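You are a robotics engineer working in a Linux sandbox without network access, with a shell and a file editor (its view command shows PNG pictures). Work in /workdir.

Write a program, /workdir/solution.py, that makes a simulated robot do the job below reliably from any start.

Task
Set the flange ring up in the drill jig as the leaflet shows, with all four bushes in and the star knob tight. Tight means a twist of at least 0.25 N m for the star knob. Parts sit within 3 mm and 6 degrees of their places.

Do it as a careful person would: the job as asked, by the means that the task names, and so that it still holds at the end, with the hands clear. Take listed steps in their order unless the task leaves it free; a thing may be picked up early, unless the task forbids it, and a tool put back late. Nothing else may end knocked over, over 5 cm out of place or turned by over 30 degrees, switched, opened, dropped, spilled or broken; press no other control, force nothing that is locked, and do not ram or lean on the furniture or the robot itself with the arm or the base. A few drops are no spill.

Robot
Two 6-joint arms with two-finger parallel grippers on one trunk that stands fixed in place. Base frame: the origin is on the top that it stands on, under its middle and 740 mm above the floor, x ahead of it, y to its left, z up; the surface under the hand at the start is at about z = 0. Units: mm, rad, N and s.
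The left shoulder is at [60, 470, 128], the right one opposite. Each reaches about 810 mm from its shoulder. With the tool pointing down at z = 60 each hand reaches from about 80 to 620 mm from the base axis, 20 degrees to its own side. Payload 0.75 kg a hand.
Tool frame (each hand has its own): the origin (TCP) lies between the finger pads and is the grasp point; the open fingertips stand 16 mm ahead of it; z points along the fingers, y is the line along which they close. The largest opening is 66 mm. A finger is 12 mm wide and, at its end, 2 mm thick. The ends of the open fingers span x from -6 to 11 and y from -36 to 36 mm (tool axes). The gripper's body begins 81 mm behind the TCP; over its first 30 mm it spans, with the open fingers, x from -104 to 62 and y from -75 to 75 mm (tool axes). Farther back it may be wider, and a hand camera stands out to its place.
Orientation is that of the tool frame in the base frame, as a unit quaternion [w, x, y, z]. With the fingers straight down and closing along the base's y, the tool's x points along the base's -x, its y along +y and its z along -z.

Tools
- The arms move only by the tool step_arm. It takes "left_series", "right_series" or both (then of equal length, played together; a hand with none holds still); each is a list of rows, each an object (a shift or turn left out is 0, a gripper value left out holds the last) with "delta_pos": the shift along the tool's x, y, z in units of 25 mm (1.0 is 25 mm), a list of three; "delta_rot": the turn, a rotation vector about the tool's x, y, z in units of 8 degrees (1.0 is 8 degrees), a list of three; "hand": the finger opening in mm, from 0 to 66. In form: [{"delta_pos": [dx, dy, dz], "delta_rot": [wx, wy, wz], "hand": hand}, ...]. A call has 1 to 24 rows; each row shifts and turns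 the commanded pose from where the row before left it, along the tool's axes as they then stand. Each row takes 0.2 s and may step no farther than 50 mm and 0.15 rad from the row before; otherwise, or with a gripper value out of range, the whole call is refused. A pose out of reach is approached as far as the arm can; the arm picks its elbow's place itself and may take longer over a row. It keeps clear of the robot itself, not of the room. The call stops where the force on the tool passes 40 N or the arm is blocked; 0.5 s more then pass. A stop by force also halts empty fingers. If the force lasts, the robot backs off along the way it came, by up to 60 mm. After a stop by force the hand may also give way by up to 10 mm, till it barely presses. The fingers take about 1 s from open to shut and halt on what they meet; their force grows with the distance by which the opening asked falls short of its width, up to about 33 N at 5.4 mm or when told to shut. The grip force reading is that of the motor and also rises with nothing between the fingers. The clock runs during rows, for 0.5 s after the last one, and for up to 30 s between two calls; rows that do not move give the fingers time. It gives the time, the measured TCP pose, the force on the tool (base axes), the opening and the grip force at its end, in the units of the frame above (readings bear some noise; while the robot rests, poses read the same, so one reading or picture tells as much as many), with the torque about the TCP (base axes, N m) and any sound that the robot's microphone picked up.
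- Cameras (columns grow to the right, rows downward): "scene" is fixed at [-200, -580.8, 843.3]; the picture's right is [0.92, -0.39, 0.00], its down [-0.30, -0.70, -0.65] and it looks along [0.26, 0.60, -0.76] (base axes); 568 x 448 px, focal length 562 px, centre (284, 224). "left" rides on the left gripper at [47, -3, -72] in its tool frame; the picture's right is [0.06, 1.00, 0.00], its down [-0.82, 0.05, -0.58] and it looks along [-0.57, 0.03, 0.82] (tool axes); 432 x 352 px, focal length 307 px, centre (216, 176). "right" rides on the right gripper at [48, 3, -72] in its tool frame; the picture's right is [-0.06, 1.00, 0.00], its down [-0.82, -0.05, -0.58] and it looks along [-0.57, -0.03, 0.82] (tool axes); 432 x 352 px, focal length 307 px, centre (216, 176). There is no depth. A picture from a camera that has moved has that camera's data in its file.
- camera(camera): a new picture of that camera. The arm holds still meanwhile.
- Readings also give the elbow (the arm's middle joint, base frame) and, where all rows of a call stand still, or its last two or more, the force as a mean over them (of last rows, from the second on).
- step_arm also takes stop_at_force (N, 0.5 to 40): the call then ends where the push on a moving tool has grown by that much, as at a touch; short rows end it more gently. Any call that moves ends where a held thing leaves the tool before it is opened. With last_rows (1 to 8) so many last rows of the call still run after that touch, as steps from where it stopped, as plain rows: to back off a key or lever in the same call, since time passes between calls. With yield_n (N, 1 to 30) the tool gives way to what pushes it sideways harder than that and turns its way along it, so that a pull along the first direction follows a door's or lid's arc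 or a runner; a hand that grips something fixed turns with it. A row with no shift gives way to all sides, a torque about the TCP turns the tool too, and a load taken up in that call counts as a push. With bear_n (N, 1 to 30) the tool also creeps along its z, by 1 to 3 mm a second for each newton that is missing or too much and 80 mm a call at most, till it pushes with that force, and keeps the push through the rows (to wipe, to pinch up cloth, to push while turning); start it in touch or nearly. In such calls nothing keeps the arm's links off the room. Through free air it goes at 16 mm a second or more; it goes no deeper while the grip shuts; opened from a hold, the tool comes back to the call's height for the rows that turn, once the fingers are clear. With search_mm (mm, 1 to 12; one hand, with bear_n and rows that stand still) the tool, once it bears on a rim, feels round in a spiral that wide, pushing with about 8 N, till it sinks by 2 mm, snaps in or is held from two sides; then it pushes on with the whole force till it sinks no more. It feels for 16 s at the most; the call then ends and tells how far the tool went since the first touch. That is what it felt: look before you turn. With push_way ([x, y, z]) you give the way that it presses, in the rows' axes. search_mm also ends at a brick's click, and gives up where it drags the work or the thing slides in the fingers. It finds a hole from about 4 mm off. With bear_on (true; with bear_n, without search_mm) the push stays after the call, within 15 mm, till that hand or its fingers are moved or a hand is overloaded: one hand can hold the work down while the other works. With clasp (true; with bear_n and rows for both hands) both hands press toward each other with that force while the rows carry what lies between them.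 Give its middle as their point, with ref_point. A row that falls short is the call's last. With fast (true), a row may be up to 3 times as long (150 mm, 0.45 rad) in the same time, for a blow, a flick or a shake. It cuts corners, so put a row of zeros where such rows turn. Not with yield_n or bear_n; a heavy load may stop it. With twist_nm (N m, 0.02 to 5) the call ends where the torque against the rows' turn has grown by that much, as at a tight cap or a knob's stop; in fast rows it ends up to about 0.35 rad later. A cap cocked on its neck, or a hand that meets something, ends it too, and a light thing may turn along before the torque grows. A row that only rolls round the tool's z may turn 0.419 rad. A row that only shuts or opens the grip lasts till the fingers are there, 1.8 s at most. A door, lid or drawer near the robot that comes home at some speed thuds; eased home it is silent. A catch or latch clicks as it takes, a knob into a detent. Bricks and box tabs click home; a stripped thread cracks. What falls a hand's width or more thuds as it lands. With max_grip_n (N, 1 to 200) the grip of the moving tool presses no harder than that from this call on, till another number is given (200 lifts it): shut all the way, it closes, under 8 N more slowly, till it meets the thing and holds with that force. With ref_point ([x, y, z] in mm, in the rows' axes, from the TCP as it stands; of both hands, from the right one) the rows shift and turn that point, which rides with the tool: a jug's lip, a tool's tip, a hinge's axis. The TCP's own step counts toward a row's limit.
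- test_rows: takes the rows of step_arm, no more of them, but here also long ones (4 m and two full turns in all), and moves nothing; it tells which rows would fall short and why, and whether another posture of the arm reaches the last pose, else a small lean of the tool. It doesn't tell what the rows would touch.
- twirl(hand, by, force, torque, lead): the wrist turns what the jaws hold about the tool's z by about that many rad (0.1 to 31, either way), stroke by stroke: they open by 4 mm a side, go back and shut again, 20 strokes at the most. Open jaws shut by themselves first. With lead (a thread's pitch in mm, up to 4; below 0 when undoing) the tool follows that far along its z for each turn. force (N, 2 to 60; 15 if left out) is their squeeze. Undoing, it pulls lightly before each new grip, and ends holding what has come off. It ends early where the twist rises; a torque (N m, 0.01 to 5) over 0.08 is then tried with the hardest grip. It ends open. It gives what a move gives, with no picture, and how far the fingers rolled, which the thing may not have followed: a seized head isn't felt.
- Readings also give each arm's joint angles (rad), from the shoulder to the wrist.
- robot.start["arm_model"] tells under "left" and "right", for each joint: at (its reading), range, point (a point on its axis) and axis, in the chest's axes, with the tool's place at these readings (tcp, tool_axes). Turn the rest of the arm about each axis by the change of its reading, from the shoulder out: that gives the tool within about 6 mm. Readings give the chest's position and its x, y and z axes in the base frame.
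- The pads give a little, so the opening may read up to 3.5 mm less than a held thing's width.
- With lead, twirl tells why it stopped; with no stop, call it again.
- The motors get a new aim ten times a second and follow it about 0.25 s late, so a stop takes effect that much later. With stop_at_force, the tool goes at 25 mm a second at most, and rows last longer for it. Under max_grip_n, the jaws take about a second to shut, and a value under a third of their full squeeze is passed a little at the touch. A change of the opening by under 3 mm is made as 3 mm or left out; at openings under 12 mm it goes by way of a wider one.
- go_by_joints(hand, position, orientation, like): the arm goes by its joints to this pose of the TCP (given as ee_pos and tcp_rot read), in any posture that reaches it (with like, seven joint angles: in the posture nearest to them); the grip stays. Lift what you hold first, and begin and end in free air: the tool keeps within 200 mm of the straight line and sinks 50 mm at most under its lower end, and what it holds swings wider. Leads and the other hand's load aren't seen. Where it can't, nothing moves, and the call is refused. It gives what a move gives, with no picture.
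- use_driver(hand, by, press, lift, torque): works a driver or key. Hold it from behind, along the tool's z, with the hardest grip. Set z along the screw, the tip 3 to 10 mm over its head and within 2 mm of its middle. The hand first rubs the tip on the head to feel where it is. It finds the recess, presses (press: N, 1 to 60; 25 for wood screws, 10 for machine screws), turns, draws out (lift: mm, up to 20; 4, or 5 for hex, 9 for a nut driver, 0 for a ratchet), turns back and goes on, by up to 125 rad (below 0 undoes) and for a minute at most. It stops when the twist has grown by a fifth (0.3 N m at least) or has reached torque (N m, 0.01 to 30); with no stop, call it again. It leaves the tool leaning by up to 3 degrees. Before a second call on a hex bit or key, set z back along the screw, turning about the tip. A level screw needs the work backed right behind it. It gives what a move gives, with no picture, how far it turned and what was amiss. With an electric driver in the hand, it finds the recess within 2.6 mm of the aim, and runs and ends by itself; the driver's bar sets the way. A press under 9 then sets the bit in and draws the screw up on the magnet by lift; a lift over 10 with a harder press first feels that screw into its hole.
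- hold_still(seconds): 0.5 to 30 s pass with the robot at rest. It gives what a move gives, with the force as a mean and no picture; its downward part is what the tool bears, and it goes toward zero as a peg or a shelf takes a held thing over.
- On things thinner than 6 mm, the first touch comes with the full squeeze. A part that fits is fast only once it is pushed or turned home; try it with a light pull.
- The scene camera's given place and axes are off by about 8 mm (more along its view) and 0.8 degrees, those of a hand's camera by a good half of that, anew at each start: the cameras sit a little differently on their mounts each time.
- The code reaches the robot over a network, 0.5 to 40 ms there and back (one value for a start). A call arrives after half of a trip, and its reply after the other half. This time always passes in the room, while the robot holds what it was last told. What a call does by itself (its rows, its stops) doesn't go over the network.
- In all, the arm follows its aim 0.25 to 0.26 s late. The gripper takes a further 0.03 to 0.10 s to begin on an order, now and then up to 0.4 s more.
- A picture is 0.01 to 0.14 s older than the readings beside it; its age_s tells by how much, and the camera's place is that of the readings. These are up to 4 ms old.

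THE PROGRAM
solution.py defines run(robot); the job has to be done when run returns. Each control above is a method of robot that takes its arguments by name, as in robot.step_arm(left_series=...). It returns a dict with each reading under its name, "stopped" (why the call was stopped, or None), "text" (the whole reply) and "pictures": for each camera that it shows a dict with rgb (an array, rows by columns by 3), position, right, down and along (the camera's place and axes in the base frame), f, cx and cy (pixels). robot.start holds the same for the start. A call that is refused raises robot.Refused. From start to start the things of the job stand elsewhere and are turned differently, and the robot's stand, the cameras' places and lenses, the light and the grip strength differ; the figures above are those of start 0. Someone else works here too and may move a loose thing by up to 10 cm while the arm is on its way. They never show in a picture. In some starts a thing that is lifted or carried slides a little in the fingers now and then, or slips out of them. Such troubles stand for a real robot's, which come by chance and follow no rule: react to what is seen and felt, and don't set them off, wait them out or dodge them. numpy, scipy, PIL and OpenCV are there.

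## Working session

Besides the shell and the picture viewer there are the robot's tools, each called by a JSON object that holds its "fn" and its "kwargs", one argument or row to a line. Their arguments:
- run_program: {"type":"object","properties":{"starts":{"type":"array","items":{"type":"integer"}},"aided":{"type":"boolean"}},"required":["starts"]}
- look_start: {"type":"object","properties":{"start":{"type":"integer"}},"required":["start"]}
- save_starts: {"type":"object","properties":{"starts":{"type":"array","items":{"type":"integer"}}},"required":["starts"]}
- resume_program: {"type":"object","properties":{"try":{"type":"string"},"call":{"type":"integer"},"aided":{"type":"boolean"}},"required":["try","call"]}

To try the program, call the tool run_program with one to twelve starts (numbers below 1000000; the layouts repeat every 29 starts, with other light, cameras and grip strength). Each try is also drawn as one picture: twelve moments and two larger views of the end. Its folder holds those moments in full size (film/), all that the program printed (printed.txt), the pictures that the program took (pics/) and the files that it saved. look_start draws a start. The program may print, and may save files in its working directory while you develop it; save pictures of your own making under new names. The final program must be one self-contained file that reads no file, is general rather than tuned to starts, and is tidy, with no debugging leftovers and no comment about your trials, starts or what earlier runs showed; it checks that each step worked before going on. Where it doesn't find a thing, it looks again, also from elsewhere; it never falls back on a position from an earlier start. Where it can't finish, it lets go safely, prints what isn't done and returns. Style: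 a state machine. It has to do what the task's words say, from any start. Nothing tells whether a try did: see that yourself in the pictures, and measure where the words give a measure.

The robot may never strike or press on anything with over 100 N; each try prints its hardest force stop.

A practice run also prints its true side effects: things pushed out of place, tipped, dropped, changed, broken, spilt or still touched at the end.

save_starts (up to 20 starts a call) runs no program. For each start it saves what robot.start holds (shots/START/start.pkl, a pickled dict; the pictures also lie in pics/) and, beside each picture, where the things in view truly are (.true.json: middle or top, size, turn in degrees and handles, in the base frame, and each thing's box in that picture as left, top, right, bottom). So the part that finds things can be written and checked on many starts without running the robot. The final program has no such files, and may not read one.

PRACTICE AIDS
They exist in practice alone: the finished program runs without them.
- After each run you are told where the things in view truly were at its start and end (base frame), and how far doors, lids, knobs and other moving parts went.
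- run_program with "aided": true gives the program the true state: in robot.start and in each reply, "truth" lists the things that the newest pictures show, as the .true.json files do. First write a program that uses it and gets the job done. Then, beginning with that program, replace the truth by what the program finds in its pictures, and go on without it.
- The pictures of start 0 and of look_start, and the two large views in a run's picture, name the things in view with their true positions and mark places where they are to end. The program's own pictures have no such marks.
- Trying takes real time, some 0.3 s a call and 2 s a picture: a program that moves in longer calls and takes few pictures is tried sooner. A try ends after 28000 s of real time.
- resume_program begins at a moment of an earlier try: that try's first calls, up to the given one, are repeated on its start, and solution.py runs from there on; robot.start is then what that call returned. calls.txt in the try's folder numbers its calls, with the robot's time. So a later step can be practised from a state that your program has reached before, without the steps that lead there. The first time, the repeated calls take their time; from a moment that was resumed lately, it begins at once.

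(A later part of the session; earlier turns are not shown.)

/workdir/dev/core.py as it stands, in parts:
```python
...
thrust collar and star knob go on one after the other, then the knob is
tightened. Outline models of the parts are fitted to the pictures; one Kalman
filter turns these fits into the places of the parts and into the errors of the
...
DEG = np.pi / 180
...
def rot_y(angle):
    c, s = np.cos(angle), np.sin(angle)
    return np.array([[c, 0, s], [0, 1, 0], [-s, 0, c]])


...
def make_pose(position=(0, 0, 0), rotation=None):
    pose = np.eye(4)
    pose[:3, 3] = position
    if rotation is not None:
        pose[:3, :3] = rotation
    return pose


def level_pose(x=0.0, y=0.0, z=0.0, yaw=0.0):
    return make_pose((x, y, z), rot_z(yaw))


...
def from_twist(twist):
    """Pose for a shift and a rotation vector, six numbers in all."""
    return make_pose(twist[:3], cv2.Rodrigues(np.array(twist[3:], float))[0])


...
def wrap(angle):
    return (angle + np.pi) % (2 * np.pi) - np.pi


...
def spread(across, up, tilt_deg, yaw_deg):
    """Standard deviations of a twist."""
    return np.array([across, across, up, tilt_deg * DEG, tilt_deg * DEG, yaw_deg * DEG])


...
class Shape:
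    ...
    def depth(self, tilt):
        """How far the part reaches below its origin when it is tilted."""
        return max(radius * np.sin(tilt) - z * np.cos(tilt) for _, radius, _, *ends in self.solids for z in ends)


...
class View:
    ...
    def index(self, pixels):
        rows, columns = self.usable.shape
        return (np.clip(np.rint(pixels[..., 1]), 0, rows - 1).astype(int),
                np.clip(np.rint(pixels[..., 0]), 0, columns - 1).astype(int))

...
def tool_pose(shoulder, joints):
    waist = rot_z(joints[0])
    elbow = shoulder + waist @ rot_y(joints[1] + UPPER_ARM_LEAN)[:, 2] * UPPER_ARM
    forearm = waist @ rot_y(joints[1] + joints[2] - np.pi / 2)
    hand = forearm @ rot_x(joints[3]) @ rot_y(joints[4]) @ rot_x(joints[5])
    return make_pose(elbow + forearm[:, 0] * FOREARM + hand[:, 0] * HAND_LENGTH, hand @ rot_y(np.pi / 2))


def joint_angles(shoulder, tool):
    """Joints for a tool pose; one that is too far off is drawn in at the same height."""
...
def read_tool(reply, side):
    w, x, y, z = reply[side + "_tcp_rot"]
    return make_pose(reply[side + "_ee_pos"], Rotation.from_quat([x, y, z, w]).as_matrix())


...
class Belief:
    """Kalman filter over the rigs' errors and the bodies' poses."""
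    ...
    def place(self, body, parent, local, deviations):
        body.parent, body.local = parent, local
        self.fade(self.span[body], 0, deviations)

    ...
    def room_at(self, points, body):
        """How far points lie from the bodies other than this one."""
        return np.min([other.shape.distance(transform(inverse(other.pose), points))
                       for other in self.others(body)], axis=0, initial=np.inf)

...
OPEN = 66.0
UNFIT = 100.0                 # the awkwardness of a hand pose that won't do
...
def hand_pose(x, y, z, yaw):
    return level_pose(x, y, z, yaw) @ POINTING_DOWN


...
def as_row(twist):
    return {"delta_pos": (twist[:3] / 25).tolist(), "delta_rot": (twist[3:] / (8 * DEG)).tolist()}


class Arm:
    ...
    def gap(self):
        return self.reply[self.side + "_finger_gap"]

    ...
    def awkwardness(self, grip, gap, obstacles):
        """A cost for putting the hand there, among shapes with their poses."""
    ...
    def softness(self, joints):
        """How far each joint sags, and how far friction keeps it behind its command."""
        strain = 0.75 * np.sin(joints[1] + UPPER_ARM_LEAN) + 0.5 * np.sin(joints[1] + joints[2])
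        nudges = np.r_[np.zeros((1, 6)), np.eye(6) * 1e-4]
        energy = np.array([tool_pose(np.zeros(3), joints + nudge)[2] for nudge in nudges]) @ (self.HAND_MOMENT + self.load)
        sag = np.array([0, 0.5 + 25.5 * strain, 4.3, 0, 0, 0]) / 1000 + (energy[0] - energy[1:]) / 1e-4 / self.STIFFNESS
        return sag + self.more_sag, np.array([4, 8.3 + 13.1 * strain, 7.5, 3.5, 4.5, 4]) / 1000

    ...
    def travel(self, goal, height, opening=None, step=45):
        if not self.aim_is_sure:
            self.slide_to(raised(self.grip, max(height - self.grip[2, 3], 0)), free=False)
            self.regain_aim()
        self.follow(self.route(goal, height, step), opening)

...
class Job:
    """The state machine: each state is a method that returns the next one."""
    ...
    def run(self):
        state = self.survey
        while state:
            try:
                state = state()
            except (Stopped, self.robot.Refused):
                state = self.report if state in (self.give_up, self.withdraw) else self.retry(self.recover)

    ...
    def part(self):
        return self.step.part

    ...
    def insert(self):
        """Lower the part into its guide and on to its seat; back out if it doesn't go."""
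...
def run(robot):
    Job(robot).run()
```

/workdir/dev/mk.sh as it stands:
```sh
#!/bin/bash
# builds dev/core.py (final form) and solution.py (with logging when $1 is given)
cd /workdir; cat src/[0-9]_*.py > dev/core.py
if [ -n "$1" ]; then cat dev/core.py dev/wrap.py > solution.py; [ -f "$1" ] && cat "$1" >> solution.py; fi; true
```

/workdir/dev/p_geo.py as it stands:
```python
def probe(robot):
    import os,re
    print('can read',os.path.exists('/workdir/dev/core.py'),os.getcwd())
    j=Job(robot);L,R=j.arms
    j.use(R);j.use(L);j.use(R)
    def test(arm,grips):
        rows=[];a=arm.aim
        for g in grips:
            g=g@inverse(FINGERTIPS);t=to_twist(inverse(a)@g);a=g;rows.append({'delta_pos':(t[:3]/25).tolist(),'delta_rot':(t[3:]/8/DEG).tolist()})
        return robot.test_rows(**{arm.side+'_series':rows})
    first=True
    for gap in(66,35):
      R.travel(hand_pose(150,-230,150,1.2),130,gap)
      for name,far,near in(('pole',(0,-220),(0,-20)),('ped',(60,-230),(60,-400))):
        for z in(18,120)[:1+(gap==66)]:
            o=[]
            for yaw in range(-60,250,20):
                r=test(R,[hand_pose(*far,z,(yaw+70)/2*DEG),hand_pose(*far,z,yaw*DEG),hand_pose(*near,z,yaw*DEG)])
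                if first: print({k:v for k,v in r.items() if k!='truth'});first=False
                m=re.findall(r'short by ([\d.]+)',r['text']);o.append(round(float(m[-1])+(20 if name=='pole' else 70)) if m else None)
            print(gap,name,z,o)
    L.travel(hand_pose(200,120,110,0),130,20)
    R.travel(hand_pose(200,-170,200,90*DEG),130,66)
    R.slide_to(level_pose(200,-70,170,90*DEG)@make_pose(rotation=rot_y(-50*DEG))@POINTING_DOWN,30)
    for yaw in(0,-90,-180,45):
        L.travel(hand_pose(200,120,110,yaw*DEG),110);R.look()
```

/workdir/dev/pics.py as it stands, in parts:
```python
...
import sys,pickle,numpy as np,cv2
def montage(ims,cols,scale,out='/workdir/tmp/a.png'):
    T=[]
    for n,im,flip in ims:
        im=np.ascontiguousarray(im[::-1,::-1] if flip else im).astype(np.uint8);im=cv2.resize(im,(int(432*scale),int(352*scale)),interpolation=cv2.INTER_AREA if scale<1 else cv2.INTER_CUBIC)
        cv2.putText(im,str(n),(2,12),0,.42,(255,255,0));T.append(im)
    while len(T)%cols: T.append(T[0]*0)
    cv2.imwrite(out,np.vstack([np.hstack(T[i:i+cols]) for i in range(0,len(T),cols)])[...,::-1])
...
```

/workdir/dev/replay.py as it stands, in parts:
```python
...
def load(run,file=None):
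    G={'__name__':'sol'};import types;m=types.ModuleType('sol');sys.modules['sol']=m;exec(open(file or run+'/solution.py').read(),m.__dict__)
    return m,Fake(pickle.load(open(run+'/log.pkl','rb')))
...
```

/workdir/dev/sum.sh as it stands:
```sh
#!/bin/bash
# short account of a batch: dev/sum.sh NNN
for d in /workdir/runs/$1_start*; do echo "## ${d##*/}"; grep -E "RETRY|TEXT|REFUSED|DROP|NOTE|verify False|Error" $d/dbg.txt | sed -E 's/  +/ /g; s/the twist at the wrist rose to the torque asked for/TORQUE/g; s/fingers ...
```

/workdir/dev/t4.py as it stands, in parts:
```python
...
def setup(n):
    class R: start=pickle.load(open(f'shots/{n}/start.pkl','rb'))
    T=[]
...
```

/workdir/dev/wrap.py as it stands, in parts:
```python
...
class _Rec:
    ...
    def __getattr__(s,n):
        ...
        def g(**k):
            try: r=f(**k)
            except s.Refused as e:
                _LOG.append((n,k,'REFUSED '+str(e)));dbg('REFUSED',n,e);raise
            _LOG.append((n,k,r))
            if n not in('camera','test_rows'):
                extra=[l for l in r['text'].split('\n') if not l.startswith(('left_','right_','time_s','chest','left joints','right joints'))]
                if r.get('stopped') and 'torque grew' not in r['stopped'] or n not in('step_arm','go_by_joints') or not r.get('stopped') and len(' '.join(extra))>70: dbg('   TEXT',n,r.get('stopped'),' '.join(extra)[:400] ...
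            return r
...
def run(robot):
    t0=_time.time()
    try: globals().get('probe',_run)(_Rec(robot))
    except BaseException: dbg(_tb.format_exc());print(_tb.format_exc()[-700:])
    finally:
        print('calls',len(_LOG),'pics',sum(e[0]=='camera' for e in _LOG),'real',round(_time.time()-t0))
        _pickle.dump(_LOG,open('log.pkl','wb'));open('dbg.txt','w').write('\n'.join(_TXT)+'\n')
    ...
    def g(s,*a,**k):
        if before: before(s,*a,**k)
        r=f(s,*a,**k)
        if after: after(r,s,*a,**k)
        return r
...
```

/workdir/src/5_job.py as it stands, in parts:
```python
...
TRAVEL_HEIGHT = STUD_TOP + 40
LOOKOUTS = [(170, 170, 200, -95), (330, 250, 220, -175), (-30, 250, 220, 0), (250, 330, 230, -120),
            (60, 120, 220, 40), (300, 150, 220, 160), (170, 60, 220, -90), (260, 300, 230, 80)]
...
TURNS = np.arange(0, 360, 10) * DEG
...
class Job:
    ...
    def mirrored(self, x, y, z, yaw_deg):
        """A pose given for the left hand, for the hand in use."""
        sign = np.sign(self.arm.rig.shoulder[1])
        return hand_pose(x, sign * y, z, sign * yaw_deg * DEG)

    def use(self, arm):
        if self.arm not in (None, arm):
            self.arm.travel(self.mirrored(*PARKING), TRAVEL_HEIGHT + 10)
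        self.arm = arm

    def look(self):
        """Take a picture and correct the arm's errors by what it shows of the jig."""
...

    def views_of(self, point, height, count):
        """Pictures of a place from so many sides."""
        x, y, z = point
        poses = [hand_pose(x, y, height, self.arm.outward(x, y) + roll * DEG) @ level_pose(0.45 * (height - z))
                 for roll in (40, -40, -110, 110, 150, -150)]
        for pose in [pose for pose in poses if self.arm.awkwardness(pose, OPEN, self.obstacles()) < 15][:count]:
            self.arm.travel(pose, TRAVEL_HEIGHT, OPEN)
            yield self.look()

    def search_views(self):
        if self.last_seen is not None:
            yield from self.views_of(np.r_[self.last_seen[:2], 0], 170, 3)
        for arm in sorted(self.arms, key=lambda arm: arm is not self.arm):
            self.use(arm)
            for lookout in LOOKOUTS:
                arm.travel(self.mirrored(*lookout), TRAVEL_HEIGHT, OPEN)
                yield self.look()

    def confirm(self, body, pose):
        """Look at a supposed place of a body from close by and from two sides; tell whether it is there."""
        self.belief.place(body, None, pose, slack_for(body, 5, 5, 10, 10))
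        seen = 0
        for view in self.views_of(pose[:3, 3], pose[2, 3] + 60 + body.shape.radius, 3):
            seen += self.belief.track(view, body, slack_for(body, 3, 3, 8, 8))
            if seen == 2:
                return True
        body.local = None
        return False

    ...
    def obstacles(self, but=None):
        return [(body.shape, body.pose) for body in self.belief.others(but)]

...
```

{"fn": "run_program", "kwargs": {
  "starts": [0,7,13,15,1015,1051,1057,1093],
  "aided": true
}}

```text
start 0: the program ran to its end; ended at 0 s after 0 calls; force stops 0; side effects: none; picture: runs/016_start0/film.png
truly, at the start (base frame, mm): jig base middle [155.0, 47.0, 47.0], turned -90.0 degrees; rest button middle [52.0, 333.0, 17.0], turned -103.0 degrees; rest button middle [41.0, 286.0, 17.0], turned -103.0 degrees; rest button middle [31.0, 240.0, 17.0], turned -103.0 degrees; centring boss middle [164.0, 194.0, 25.0], turned -85.0 degrees; flange ring middle [262.0, 366.0, 8.0], turned -90.0 degrees; bush plate middle [279.0, -181.0, 14.0], turned -74.0 degrees; drill bush middle [78.0, -167.0, 18.0], turned -92.0 degrees; drill bush middle [76.0, -215.0, 18.0], turned -92.0 degrees; drill bush middle [74.0, -263.0, 18.0], turned -92.0 degrees; drill bush middle [73.0, -311.0, 18.0], turned -92.0 degrees; thrust collar middle [169.0, -130.0, 6.0], turned -64.0 degrees; star knob middle [148.0, -248.0, 14.0], turned -79.0 degrees; leaflet middle [485.0, 124.0, 133.0], turned -91.0 degrees; bush stand middle [75.0, -239.0, 8.0], turned -92.0 degrees; button stand middle [41.0, 286.0, 8.0], turned -103.0 degrees
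truly, at the end (base frame, mm): jig base middle [155.0, 47.0, 47.0], turned -90.0 degrees; rest button middle [52.0, 333.0, 17.0], turned -103.0 degrees; rest button middle [41.0, 286.0, 17.0], turned -103.0 degrees; rest button middle [31.0, 240.0, 17.0], turned -103.0 degrees; centring boss middle [164.0, 194.0, 25.0], turned -85.0 degrees; flange ring middle [262.0, 366.0, 8.0], turned -90.0 degrees; bush plate middle [279.0, -181.0, 14.0], turned -74.0 degrees; drill bush middle [78.0, -167.0, 18.0], turned -92.0 degrees; drill bush middle [76.0, -215.0, 18.0], turned -92.0 degrees; drill bush middle [74.0, -263.0, 18.0], turned -92.0 degrees; drill bush middle [73.0, -311.0, 18.0], turned -92.0 degrees; thrust collar middle [169.0, -130.0, 6.0], turned -64.0 degrees; star knob middle [148.0, -248.0, 14.0], turned -79.0 degrees; leaflet middle [485.0, 124.0, 133.0], turned -91.0 degrees; bush stand middle [75.0, -239.0, 8.0], turned -92.0 degrees; button stand middle [41.0, 286.0, 8.0], turned -103.0 degrees
^^^^^^^^^^^
  File "solution.py", line 1664, in run
    Job(robot).run()
    ~~~~~~~~~~~~~~^^
  File "solution.py", line 1284, in run
    state = state()
  File "solution.py", line 1697, in g
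    if before: before(s,*a,**k)
               ~~~~~~^^^^^^^^^^
  File "solution.py", line 1704, in <lambda>
    if hasattr(Job,_n): _patch(Job,_n,before=lambda s,*a,n=_n,**k:dbg('==',n,'|',s.part.name,s.arm and s.arm.side,'t',s.arm and s.arm.reply['time_s'],'tries',s.step.tries))
                                                                                                                                                              ^^^^^^^^^^^^
AttributeError: 'Step' object has no attribute 'tries'

calls 1 pics 0 real 0

start 7: the program ran to its end; ended at 0 s after 0 calls; force stops 0; side effects: none; picture: runs/016_start7/film.png
truly, at the start (base frame, mm): jig base middle [145.0, -47.0, 47.0], turned 90.0 degrees; rest button middle [217.0, -297.0, 17.0], turned 76.0 degrees; rest button middle [229.0, -250.0, 17.0], turned 76.0 degrees; rest button middle [240.0, -204.0, 17.0], turned 76.0 degrees; centring boss middle [-4.0, -102.0, 25.0], turned 92.0 degrees; flange ring middle [8.0, -305.0, 8.0], turned 98.0 degrees; bush plate middle [29.0, 172.0, 14.0], turned 117.0 degrees; drill bush middle [295.0, -1.0, 18.0], turned 99.0 degrees; drill bush middle [287.0, 46.0, 18.0], turned 99.0 degrees; drill bush middle [279.0, 94.0, 18.0], turned 99.0 degrees; drill bush middle [271.0, 141.0, 18.0], turned 99.0 degrees; thrust collar middle [202.0, 92.0, 6.0], turned 56.0 degrees; star knob middle [225.0, 275.0, 14.0], turned 126.0 degrees; bush stand middle [283.0, 70.0, 8.0], turned 99.0 degrees; button stand middle [229.0, -250.0, 8.0], turned 76.0 degrees
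truly, at the end (base frame, mm): jig base middle [145.0, -47.0, 47.0], turned 90.0 degrees; rest button middle [217.0, -297.0, 17.0], turned 76.0 degrees; rest button middle [229.0, -250.0, 17.0], turned 76.0 degrees; rest button middle [240.0, -204.0, 17.0], turned 76.0 degrees; centring boss middle [-4.0, -102.0, 25.0], turned 92.0 degrees; flange ring middle [8.0, -305.0, 8.0], turned 98.0 degrees; bush plate middle [29.0, 172.0, 14.0], turned 117.0 degrees; drill bush middle [295.0, -1.0, 18.0], turned 99.0 degrees; drill bush middle [287.0, 46.0, 18.0], turned 99.0 degrees; drill bush middle [279.0, 94.0, 18.0], turned 99.0 degrees; drill bush middle [271.0, 141.0, 18.0], turned 99.0 degrees; thrust collar middle [202.0, 92.0, 6.0], turned 56.0 degrees; star knob middle [225.0, 275.0, 14.0], turned 126.0 degrees; bush stand middle [283.0, 70.0, 8.0], turned 99.0 degrees; button stand middle [229.0, -250.0, 8.0], turned 76.0 degrees
^^^^^^^^^^^
  File "solution.py", line 1664, in run
    Job(robot).run()
    ~~~~~~~~~~~~~~^^
  File "solution.py", line 1284, in run
    state = state()
  File "solution.py", line 1697, in g
    if before: before(s,*a,**k)
               ~~~~~~^^^^^^^^^^
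  File "solution.py", line 1704, in <lambda>
    if hasattr(Job,_n): _patch(Job,_n,before=lambda s,*a,n=_n,**k:dbg('==',n,'|',s.part.name,s.arm and s.arm.side,'t',s.arm and s.arm.reply['time_s'],'tries',s.step.tries))
                                                                                                                                                              ^^^^^^^^^^^^
AttributeError: 'Step' object has no attribute 'tries'

calls 1 pics 0 real 0

start 13: the program ran to its end; ended at 0 s after 0 calls; force stops 0; side effects: none; picture: runs/016_start13/film.png
truly, at the start (base frame, mm): jig base middle [145.0, 3.0, 47.0], turned 90.0 degrees; rest button middle [206.0, -257.0, 17.0], turned 70.0 degrees; rest button middle [222.0, -212.0, 17.0], turned 70.0 degrees; rest button middle [238.0, -167.0, 17.0], turned 70.0 degrees; centring boss middle [43.0, -143.0, 25.0], turned 65.0 degrees; flange ring middle [35.0, -297.0, 8.0], turned 105.0 degrees; bush plate middle [21.0, 189.0, 14.0], turned 108.0 degrees; drill bush middle [225.0, 195.0, 18.0], turned 90.0 degrees; drill bush middle [225.0, 243.0, 18.0], turned 90.0 degrees; drill bush middle [226.0, 291.0, 18.0], turned 90.0 degrees; drill bush middle [226.0, 339.0, 18.0], turned 90.0 degrees; thrust collar middle [293.0, 109.0, 6.0], turned 101.0 degrees; star knob middle [91.0, 339.0, 14.0], turned 55.0 degrees; bush stand middle [225.0, 267.0, 8.0], turned 90.0 degrees; button stand middle [222.0, -212.0, 8.0], turned 70.0 degrees
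truly, at the end (base frame, mm): jig base middle [145.0, 3.0, 47.0], turned 90.0 degrees; rest button middle [206.0, -257.0, 17.0], turned 70.0 degrees; rest button middle [222.0, -212.0, 17.0], turned 70.0 degrees; rest button middle [238.0, -167.0, 17.0], turned 70.0 degrees; centring boss middle [43.0, -143.0, 25.0], turned 65.0 degrees; flange ring middle [35.0, -297.0, 8.0], turned 105.0 degrees; bush plate middle [21.0, 189.0, 14.0], turned 108.0 degrees; drill bush middle [225.0, 195.0, 18.0], turned 90.0 degrees; drill bush middle [225.0, 243.0, 18.0], turned 90.0 degrees; drill bush middle [226.0, 291.0, 18.0], turned 90.0 degrees; drill bush middle [226.0, 339.0, 18.0], turned 90.0 degrees; thrust collar middle [293.0, 109.0, 6.0], turned 101.0 degrees; star knob middle [91.0, 339.0, 14.0], turned 55.0 degrees; bush stand middle [225.0, 267.0, 8.0], turned 90.0 degrees; button stand middle [222.0, -212.0, 8.0], turned 70.0 degrees
^^^^^^^^^^^
  File "solution.py", line 1664, in run
    Job(robot).run()
    ~~~~~~~~~~~~~~^^
  File "solution.py", line 1284, in run
    state = state()
  File "solution.py", line 1697, in g
    if before: before(s,*a,**k)
               ~~~~~~^^^^^^^^^^
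  File "solution.py", line 1704, in <lambda>
    if hasattr(Job,_n): _patch(Job,_n,before=lambda s,*a,n=_n,**k:dbg('==',n,'|',s.part.name,s.arm and s.arm.side,'t',s.arm and s.arm.reply['time_s'],'tries',s.step.tries))
                                                                                                                                                              ^^^^^^^^^^^^
AttributeError: 'Step' object has no attribute 'tries'

calls 1 pics 0 real 0

start 15: the program ran to its end; ended at 0 s after 0 calls; force stops 0; side effects: none; picture: runs/016_start15/film.png
truly, at the start (base frame, mm): jig base middle [155.0, 47.0, 47.0], turned -90.0 degrees; rest button middle [115.0, 174.0, 17.0], turned -65.0 degrees; centring boss middle [218.0, 239.0, 25.0], turned -92.0 degrees; flange ring middle [242.0, 363.0, 8.0], turned -63.0 degrees; bush plate middle [243.0, -139.0, 14.0], turned -75.0 degrees; drill bush middle [-4.0, -95.0, 18.0], turned -79.0 degrees; drill bush middle [5.0, -142.0, 18.0], turned -79.0 degrees; drill bush middle [15.0, -189.0, 18.0], turned -79.0 degrees; drill bush middle [24.0, -236.0, 18.0], turned -79.0 degrees; thrust collar middle [110.0, -132.0, 6.0], turned -115.0 degrees; star knob middle [104.0, -284.0, 14.0], turned -57.0 degrees; leaflet middle [464.0, -29.0, 133.0], turned -98.0 degrees; button stand middle [95.0, 218.0, 8.0], turned -65.0 degrees; bush stand middle [10.0, -165.0, 8.0], turned -79.0 degrees
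truly, at the end (base frame, mm): jig base middle [155.0, 47.0, 47.0], turned -90.0 degrees; rest button middle [115.0, 174.0, 17.0], turned -65.0 degrees; centring boss middle [218.0, 239.0, 25.0], turned -92.0 degrees; flange ring middle [242.0, 363.0, 8.0], turned -63.0 degrees; bush plate middle [243.0, -139.0, 14.0], turned -75.0 degrees; drill bush middle [-4.0, -95.0, 18.0], turned -79.0 degrees; drill bush middle [5.0, -142.0, 18.0], turned -79.0 degrees; drill bush middle [15.0, -189.0, 18.0], turned -79.0 degrees; drill bush middle [24.0, -236.0, 18.0], turned -79.0 degrees; thrust collar middle [110.0, -132.0, 6.0], turned -115.0 degrees; star knob middle [104.0, -284.0, 14.0], turned -57.0 degrees; leaflet middle [464.0, -29.0, 133.0], turned -98.0 degrees; button stand middle [95.0, 218.0, 8.0], turned -65.0 degrees; bush stand middle [10.0, -165.0, 8.0], turned -79.0 degrees
^^^^^^^^^^^
  File "solution.py", line 1664, in run
    Job(robot).run()
    ~~~~~~~~~~~~~~^^
  File "solution.py", line 1284, in run
    state = state()
  File "solution.py", line 1697, in g
    if before: before(s,*a,**k)
               ~~~~~~^^^^^^^^^^
  File "solution.py", line 1704, in <lambda>
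    if hasattr(Job,_n): _patch(Job,_n,before=lambda s,*a,n=_n,**k:dbg('==',n,'|',s.part.name,s.arm and s.arm.side,'t',s.arm and s.arm.reply['time_s'],'tries',s.step.tries))
                                                                                                                                                              ^^^^^^^^^^^^
AttributeError: 'Step' object has no attribute 'tries'

calls 1 pics 0 real 0

start 1015: the program ran to its end; ended at 0 s after 0 calls; force stops 0; side effects: none; picture: runs/016_start1015/film.png
truly, at the start (base frame, mm): jig base middle [155.0, 47.0, 47.0], turned -90.0 degrees; rest button middle [52.0, 333.0, 17.0], turned -103.0 degrees; rest button middle [41.0, 286.0, 17.0], turned -103.0 degrees; rest button middle [31.0, 240.0, 17.0], turned -103.0 degrees; centring boss middle [164.0, 194.0, 25.0], turned -85.0 degrees; flange ring middle [262.0, 366.0, 8.0], turned -90.0 degrees; bush plate middle [279.0, -181.0, 14.0], turned -74.0 degrees; drill bush middle [78.0, -167.0, 18.0], turned -92.0 degrees; drill bush middle [76.0, -215.0, 18.0], turned -92.0 degrees; drill bush middle [74.0, -263.0, 18.0], turned -92.0 degrees; drill bush middle [73.0, -311.0, 18.0], turned -92.0 degrees; thrust collar middle [169.0, -130.0, 6.0], turned -64.0 degrees; star knob middle [148.0, -248.0, 14.0], turned -79.0 degrees; leaflet middle [485.0, 124.0, 133.0], turned -91.0 degrees; bush stand middle [75.0, -239.0, 8.0], turned -92.0 degrees
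truly, at the end (base frame, mm): jig base middle [155.0, 47.0, 47.0], turned -90.0 degrees; rest button middle [52.0, 333.0, 17.0], turned -103.0 degrees; rest button middle [41.0, 286.0, 17.0], turned -103.0 degrees; rest button middle [31.0, 240.0, 17.0], turned -103.0 degrees; centring boss middle [164.0, 194.0, 25.0], turned -85.0 degrees; flange ring middle [262.0, 366.0, 8.0], turned -90.0 degrees; bush plate middle [279.0, -181.0, 14.0], turned -74.0 degrees; drill bush middle [78.0, -167.0, 18.0], turned -92.0 degrees; drill bush middle [76.0, -215.0, 18.0], turned -92.0 degrees; drill bush middle [74.0, -263.0, 18.0], turned -92.0 degrees; drill bush middle [73.0, -311.0, 18.0], turned -92.0 degrees; thrust collar middle [169.0, -130.0, 6.0], turned -64.0 degrees; star knob middle [148.0, -248.0, 14.0], turned -79.0 degrees; leaflet middle [485.0, 124.0, 133.0], turned -91.0 degrees; bush stand middle [75.0, -239.0, 8.0], turned -92.0 degrees
^^^^^^^^^^^
  File "solution.py", line 1664, in run
    Job(robot).run()
    ~~~~~~~~~~~~~~^^
  File "solution.py", line 1284, in run
    state = state()
  File "solution.py", line 1697, in g
    if before: before(s,*a,**k)
               ~~~~~~^^^^^^^^^^
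  File "solution.py", line 1704, in <lambda>
    if hasattr(Job,_n): _patch(Job,_n,before=lambda s,*a,n=_n,**k:dbg('==',n,'|',s.part.name,s.arm and s.arm.side,'t',s.arm and s.arm.reply['time_s'],'tries',s.step.tries))
                                                                                                                                                              ^^^^^^^^^^^^
AttributeError: 'Step' object has no attribute 'tries'

calls 1 pics 0 real 0

start 1051: the program ran to its end; ended at 0 s after 0 calls; force stops 0; side effects: none; picture: runs/016_start1051/film.png
truly, at the start (base frame, mm): jig base middle [145.0, -47.0, 47.0], turned 90.0 degrees; rest button middle [217.0, -297.0, 17.0], turned 76.0 degrees; rest button middle [229.0, -250.0, 17.0], turned 76.0 degrees; rest button middle [240.0, -204.0, 17.0], turned 76.0 degrees; centring boss middle [-4.0, -102.0, 25.0], turned 92.0 degrees; flange ring middle [8.0, -305.0, 8.0], turned 98.0 degrees; bush plate middle [29.0, 172.0, 14.0], turned 117.0 degrees; drill bush middle [295.0, -1.0, 18.0], turned 99.0 degrees; drill bush middle [287.0, 46.0, 18.0], turned 99.0 degrees; drill bush middle [279.0, 94.0, 18.0], turned 99.0 degrees; drill bush middle [271.0, 141.0, 18.0], turned 99.0 degrees; thrust collar middle [202.0, 92.0, 6.0], turned 56.0 degrees; star knob middle [225.0, 275.0, 14.0], turned 126.0 degrees; bush stand middle [283.0, 70.0, 8.0], turned 99.0 degrees; button stand middle [229.0, -250.0, 8.0], turned 76.0 degrees
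truly, at the end (base frame, mm): jig base middle [145.0, -47.0, 47.0], turned 90.0 degrees; rest button middle [217.0, -297.0, 17.0], turned 76.0 degrees; rest button middle [229.0, -250.0, 17.0], turned 76.0 degrees; rest button middle [240.0, -204.0, 17.0], turned 76.0 degrees; centring boss middle [-4.0, -102.0, 25.0], turned 92.0 degrees; flange ring middle [8.0, -305.0, 8.0], turned 98.0 degrees; bush plate middle [29.0, 172.0, 14.0], turned 117.0 degrees; drill bush middle [295.0, -1.0, 18.0], turned 99.0 degrees; drill bush middle [287.0, 46.0, 18.0], turned 99.0 degrees; drill bush middle [279.0, 94.0, 18.0], turned 99.0 degrees; drill bush middle [271.0, 141.0, 18.0], turned 99.0 degrees; thrust collar middle [202.0, 92.0, 6.0], turned 56.0 degrees; star knob middle [225.0, 275.0, 14.0], turned 126.0 degrees; bush stand middle [283.0, 70.0, 8.0], turned 99.0 degrees; button stand middle [229.0, -250.0, 8.0], turned 76.0 degrees
^^^^^^^^^^^
  File "solution.py", line 1664, in run
    Job(robot).run()
    ~~~~~~~~~~~~~~^^
  File "solution.py", line 1284, in run
    state = state()
  File "solution.py", line 1697, in g
    if before: before(s,*a,**k)
               ~~~~~~^^^^^^^^^^
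  File "solution.py", line 1704, in <lambda>
    if hasattr(Job,_n): _patch(Job,_n,before=lambda s,*a,n=_n,**k:dbg('==',n,'|',s.part.name,s.arm and s.arm.side,'t',s.arm and s.arm.reply['time_s'],'tries',s.step.tries))
                                                                                                                                                              ^^^^^^^^^^^^
AttributeError: 'Step' object has no attribute 'tries'

calls 1 pics 0 real 0

start 1057: the program ran to its end; ended at 0 s after 0 calls; force stops 0; side effects: none; picture: runs/016_start1057/film.png
truly, at the start (base frame, mm): jig base middle [145.0, 3.0, 47.0], turned 90.0 degrees; rest button middle [206.0, -257.0, 17.0], turned 70.0 degrees; rest button middle [222.0, -212.0, 17.0], turned 70.0 degrees; rest button middle [238.0, -167.0, 17.0], turned 70.0 degrees; centring boss middle [43.0, -143.0, 25.0], turned 65.0 degrees; flange ring middle [35.0, -297.0, 8.0], turned 105.0 degrees; bush plate middle [21.0, 189.0, 14.0], turned 108.0 degrees; drill bush middle [225.0, 195.0, 18.0], turned 90.0 degrees; drill bush middle [225.0, 243.0, 18.0], turned 90.0 degrees; drill bush middle [226.0, 291.0, 18.0], turned 90.0 degrees; drill bush middle [226.0, 339.0, 18.0], turned 90.0 degrees; thrust collar middle [293.0, 109.0, 6.0], turned 101.0 degrees; star knob middle [91.0, 339.0, 14.0], turned 55.0 degrees; bush stand middle [225.0, 267.0, 8.0], turned 90.0 degrees; button stand middle [222.0, -212.0, 8.0], turned 70.0 degrees
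truly, at the end (base frame, mm): jig base middle [145.0, 3.0, 47.0], turned 90.0 degrees; rest button middle [206.0, -257.0, 17.0], turned 70.0 degrees; rest button middle [222.0, -212.0, 17.0], turned 70.0 degrees; rest button middle [238.0, -167.0, 17.0], turned 70.0 degrees; centring boss middle [43.0, -143.0, 25.0], turned 65.0 degrees; flange ring middle [35.0, -297.0, 8.0], turned 105.0 degrees; bush plate middle [21.0, 189.0, 14.0], turned 108.0 degrees; drill bush middle [225.0, 195.0, 18.0], turned 90.0 degrees; drill bush middle [225.0, 243.0, 18.0], turned 90.0 degrees; drill bush middle [226.0, 291.0, 18.0], turned 90.0 degrees; drill bush middle [226.0, 339.0, 18.0], turned 90.0 degrees; thrust collar middle [293.0, 109.0, 6.0], turned 101.0 degrees; star knob middle [91.0, 339.0, 14.0], turned 55.0 degrees; bush stand middle [225.0, 267.0, 8.0], turned 90.0 degrees; button stand middle [222.0, -212.0, 8.0], turned 70.0 degrees
^^^^^^^^^^^
  File "solution.py", line 1664, in run
    Job(robot).run()
    ~~~~~~~~~~~~~~^^
  File "solution.py", line 1284, in run
    state = state()
  File "solution.py", line 1697, in g
    if before: before(s,*a,**k)
               ~~~~~~^^^^^^^^^^
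  File "solution.py", line 1704, in <lambda>
    if hasattr(Job,_n): _patch(Job,_n,before=lambda s,*a,n=_n,**k:dbg('==',n,'|',s.part.name,s.arm and s.arm.side,'t',s.arm and s.arm.reply['time_s'],'tries',s.step.tries))
                                                                                                                                                              ^^^^^^^^^^^^
AttributeError: 'Step' object has no attribute 'tries'

calls 1 pics 0 real 0

start 1093: the program ran to its end; ended at 0 s after 0 calls; force stops 0; side effects: none; picture: runs/016_start1093/film.png
truly, at the start (base frame, mm): jig base middle [145.0, 53.0, 47.0], turned 90.0 degrees; rest button middle [274.0, -215.0, 17.0], turned 82.0 degrees; rest button middle [280.0, -167.0, 17.0], turned 82.0 degrees; rest button middle [287.0, -120.0, 17.0], turned 82.0 degrees; centring boss middle [138.0, -119.0, 25.0], turned 100.0 degrees; flange ring middle [134.0, -286.0, 8.0], turned 80.0 degrees; bush plate middle [42.0, 281.0, 14.0], turned 101.0 degrees; drill bush middle [331.0, 165.0, 18.0], turned 92.0 degrees; drill bush middle [330.0, 213.0, 18.0], turned 92.0 degrees; drill bush middle [328.0, 261.0, 18.0], turned 92.0 degrees; drill bush middle [327.0, 309.0, 18.0], turned 92.0 degrees; thrust collar middle [156.0, 192.0, 6.0], turned 76.0 degrees; star knob middle [168.0, 302.0, 14.0], turned 54.0 degrees; bush stand middle [329.0, 237.0, 8.0], turned 92.0 degrees; button stand middle [280.0, -167.0, 8.0], turned 82.0 degrees
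truly, at the end (base frame, mm): jig base middle [145.0, 53.0, 47.0], turned 90.0 degrees; rest button middle [274.0, -215.0, 17.0], turned 82.0 degrees; rest button middle [280.0, -167.0, 17.0], turned 82.0 degrees; rest button middle [287.0, -120.0, 17.0], turned 82.0 degrees; centring boss middle [138.0, -119.0, 25.0], turned 100.0 degrees; flange ring middle [134.0, -286.0, 8.0], turned 80.0 degrees; bush plate middle [42.0, 281.0, 14.0], turned 101.0 degrees; drill bush middle [331.0, 165.0, 18.0], turned 92.0 degrees; drill bush middle [330.0, 213.0, 18.0], turned 92.0 degrees; drill bush middle [328.0, 261.0, 18.0], turned 92.0 degrees; drill bush middle [327.0, 309.0, 18.0], turned 92.0 degrees; thrust collar middle [156.0, 192.0, 6.0], turned 76.0 degrees; star knob middle [168.0, 302.0, 14.0], turned 54.0 degrees; bush stand middle [329.0, 237.0, 8.0], turned 92.0 degrees; button stand middle [280.0, -167.0, 8.0], turned 82.0 degrees
^^^^^^^^^^^
  File "solution.py", line 1664, in run
    Job(robot).run()
    ~~~~~~~~~~~~~~^^
  File "solution.py", line 1284, in run
    state = state()
  File "solution.py", line 1697, in g
    if before: before(s,*a,**k)
               ~~~~~~^^^^^^^^^^
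  File "solution.py", line 1704, in <lambda>
    if hasattr(Job,_n): _patch(Job,_n,before=lambda s,*a,n=_n,**k:dbg('==',n,'|',s.part.name,s.arm and s.arm.side,'t',s.arm and s.arm.reply['time_s'],'tries',s.step.tries))
                                                                                                                                                              ^^^^^^^^^^^^
AttributeError: 'Step' object has no attribute 'tries'

calls 1 pics 0 real 0
```

```bash
cd /workdir; dev/sum.sh 016 130 14
```

```text
## 016_start0
AttributeError: 'Step' object has no attribute 'tries'
## 016_start1015
AttributeError: 'Step' object has no attribute 'tries'
## 016_start1051
AttributeError: 'Step' object has no attribute 'tries'
## 016_start1057
AttributeError: 'Step' object has no attribute 'tries'
## 016_start1093
AttributeError: 'Step' object has no attribute 'tries'
## 016_start13
AttributeError: 'Step' object has no attribute 'tries'
## 016_start15
AttributeError: 'Step' object has no attribute 'tries'
## 016_start7
AttributeError: 'Step' object has no attribute 'tries'
```

```bash
cd /workdir && sed -i "s/'tries',s.step.tries/'tries',s.tries[s.part]/; s/_tb.format_exc()\[-700:\]/_tb.format_exc()[-150:]/" dev/wrap.py && cat > dev/mock.py <<'E'
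# smoke test: python3 dev/mock.py LAYOUT [START-for-drop-seed]; kinematic robot, oracle vision
import sys,os,pickle,types;sys.path.insert(0,'/workdir/dev');os.chdir('/workdir')
import t4
n=int(sys.argv[1]);os.environ['START']=sys.argv[2] if len(sys.argv)>2 else '0'
m=types.ModuleType('sol');sys.modules['sol']=m;exec(compile(open('solution.py').read(),'/workdir/solution.py','exec'),m.__dict__)
from core import *
truth={b.name:b.local for b in t4.setup(n).loose};J=[];rng=np.random.default_rng(int(os.environ['START']))
class R:
    class Refused(Exception): pass
    start=pickle.load(open(f'shots/{n}/start.pkl','rb'))
    def __init__(s): s.r={k:v for k,v in s.start.items() if k!='pictures'};s.r['text']='';s.aim={d:read_tool(s.start,d) for d in('left','right')};s.turn=0;s.shut=False
    def put(s,d,stop=None):
        arm=J[0].arms[d=='right'];q=joint_angles(arm.rig.shoulder,s.aim[d]);sag,fr=arm.softness(q);q=q+sag-arm.more_sag;q=np.clip(arm.rig.joints,q-fr,q+fr)
        T=tool_pose(arm.rig.shoulder,q);x,y,z,w=Rotation.from_matrix(T[:3,:3]).as_quat()
        s.r=dict(s.r,stopped=stop);s.r[d+'_ee_pos']=list(T[:3,3]);s.r[d+'_tcp_rot']=[w,x,y,z];s.r[d+'_torque']=[0,0,s.shut*.7*max(s.turn-34,0)];return s.r
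    def step_arm(s,twist_nm=None,**k):
        (d,rows),=k.items();d=d[:-7];assert len(rows)<=24;s.r=dict(s.r);s.r['time_s']+=.2*len(rows)+.5;t0=max(s.turn,34)
        for r in rows:
            assert np.linalg.norm(r['delta_pos'])<=2 and np.linalg.norm(r['delta_rot'])*8*DEG<=.15
            s.aim[d]=s.aim[d]@from_twist(np.r_[np.array(r['delta_pos'])*25,np.array(r['delta_rot'])*8*DEG])
            if 'hand' in r:
                assert 0<=r['hand']<=66;j=J[0];s.shut=r['hand']==0
                s.r[d+'_finger_gap']=r['hand'] or (0 if j.part.parent is j.arm.rig else j.step.grasp.width-1)
                if s.shut and j.part.parent is j.arm.rig:
                    t=rng.choice(j.part.shape.tilts);g=j.arm.grip
                    while True:
                        p=g[:2,3]+rng.normal(0,60,2)
                        if j.belief.room_at(np.array([[*p,5]]),j.part)[0]>j.part.shape.radius+3 and np.hypot(*p)>60: break
                    fallen[j.part]=level_pose(*p,j.part.shape.depth(t),rng.uniform(0,6.3))@make_pose(rotation=rot_y(t))
            if s.shut and J[0].step.done: s.turn+=r['delta_rot'][2]*8*DEG
            if twist_nm and s.turn>t0+.4: return s.put(d,'torque grew')
        return s.put(d)
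    def go_by_joints(s,hand,position,orientation,like):
        s.aim[hand]=read_tool({'x_ee_pos':position,'x_tcp_rot':orientation},'x');return s.put(hand)
    def test_rows(s,**k): assert len(list(k.values())[0])<=24;return {'text':'every row is in reach'}
    def camera(s,camera): return {'pictures':{camera:s.start['pictures'][camera]}}
fallen={}
init=m.Job.__init__
def i2(s,r): init(s,r);J.append(s)
m.Job.__init__=i2
def track(s,v,b,slack=None):
    if b in fallen:
        if np.linalg.norm((b.pose-fallen[b])[:3,3])>3: return False
        del fallen[b]
    return True
def detect(s,v,b):
    if b in fallen or truth[b.name] is None: return False
    s.place(b,None,truth[b.name],spread(1,1,1,1));return True
m.Belief.track=track;m.Belief.detect=detect;m.Belief.sightings=lambda s,v,b:[fallen[b]]
m.Belief.match=lambda s,v,b,slack=None:types.SimpleNamespace(convincing=True,share=1,support=1,quality=1)
os.chdir('/workdir/tmp');r=R();m.run(r);print('time',round(r.r['time_s']))
E
dev/mk.sh dev/p_drop.py; export OMP_NUM_THREADS=1; python3 dev/mock.py 0; python3 dev/mock.py 7 1051; grep -E "RETRY|NOTE|DROP|Error" tmp/dbg.txt | cut -c1-110 | head -30
```

```text
The flange ring is set up and the star knob is tight.
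calls 444 pics 106 real 20
time 690
skipped drill bush 2
The flange ring is set up and the star knob is tight.
calls 565 pics 142 real 27
time 987
[77] DROP rest button 2 [ 226. -229.  131.]
[79] RETRY rest button 2 recover
[88] RETRY rest button 2 search
[96] NOTE confirm True rest button 2 [ 348. -172.   10.] 0 [ 348. -172.   10.] 0
[264] DROP drill bush 2 [255. -11. 133.]
[266] RETRY drill bush 2 recover
[275] RETRY drill bush 2 search
[278] NOTE confirm False drill bush 2 [370. -45.  15.] 125
[335] NOTE skipped drill bush 2
[353] DROP drill bush 3 [173. -87.  87.]
[355] RETRY drill bush 3 recover
[364] RETRY drill bush 3 search
[372] NOTE confirm True drill bush 3 [257. -40.   9.] 70 [257. -40.   9.] 70
```

```bash
cd /workdir && python3 - <<'E'
p='/workdir/src/5_job.py';s=open(p).read()
a=s.index('    def views_of');b=s.index('    def confirm')
s=s[:a]+'''    def views_of(self, point, height, count):
        """Pictures of a place from so many sides, taken by an arm that reaches it well."""
        x, y, z = point
        if abs(y) > 80:
            self.use(self.arms[int(y < 0)])
        poses = [hand_pose(x, y, height, yaw) @ level_pose(0.45 * (height - z)) for yaw in TURNS]
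        costs = np.array([self.arm.awkwardness(pose, OPEN, self.obstacles()) for pose in poses])
        while count and costs.min() < UNFIT:
            best, count = costs.argmin(), count - 1
            costs[abs(wrap(TURNS - TURNS[best])) < 75 * DEG] = UNFIT
            self.arm.travel(poses[best], TRAVEL_HEIGHT, OPEN)
            yield self.look()

    def search_views(self):
        if self.last_seen is not None:
            yield from self.views_of(np.r_[self.last_seen[:2], 0], 170, 3)
        for arm, lookout in itertools.product(sorted(self.arms, key=lambda arm: arm is not self.arm), LOOKOUTS):
            self.use(arm)
            arm.travel(self.mirrored(*lookout), TRAVEL_HEIGHT, OPEN)
            yield self.look()

'''+s[b:]
open(p,'w').write(s)
E
dev/mk.sh dev/p_drop.py; export OMP_NUM_THREADS=1; (python3 dev/mock.py 7 1051;python3 dev/mock.py 13 1057;python3 dev/mock.py 0 1015; python3 dev/mock.py 20 1093) | grep -v "^calls\|^time"
```

```text
The flange ring is set up and the star knob is tight.
skipped drill bush 1
skipped drill bush 2
The flange ring is set up and the star knob is tight.
skipped rest button 3
skipped drill bush 4
The flange ring is set up and the star knob is tight.
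The flange ring is set up and the star knob is tight.
```

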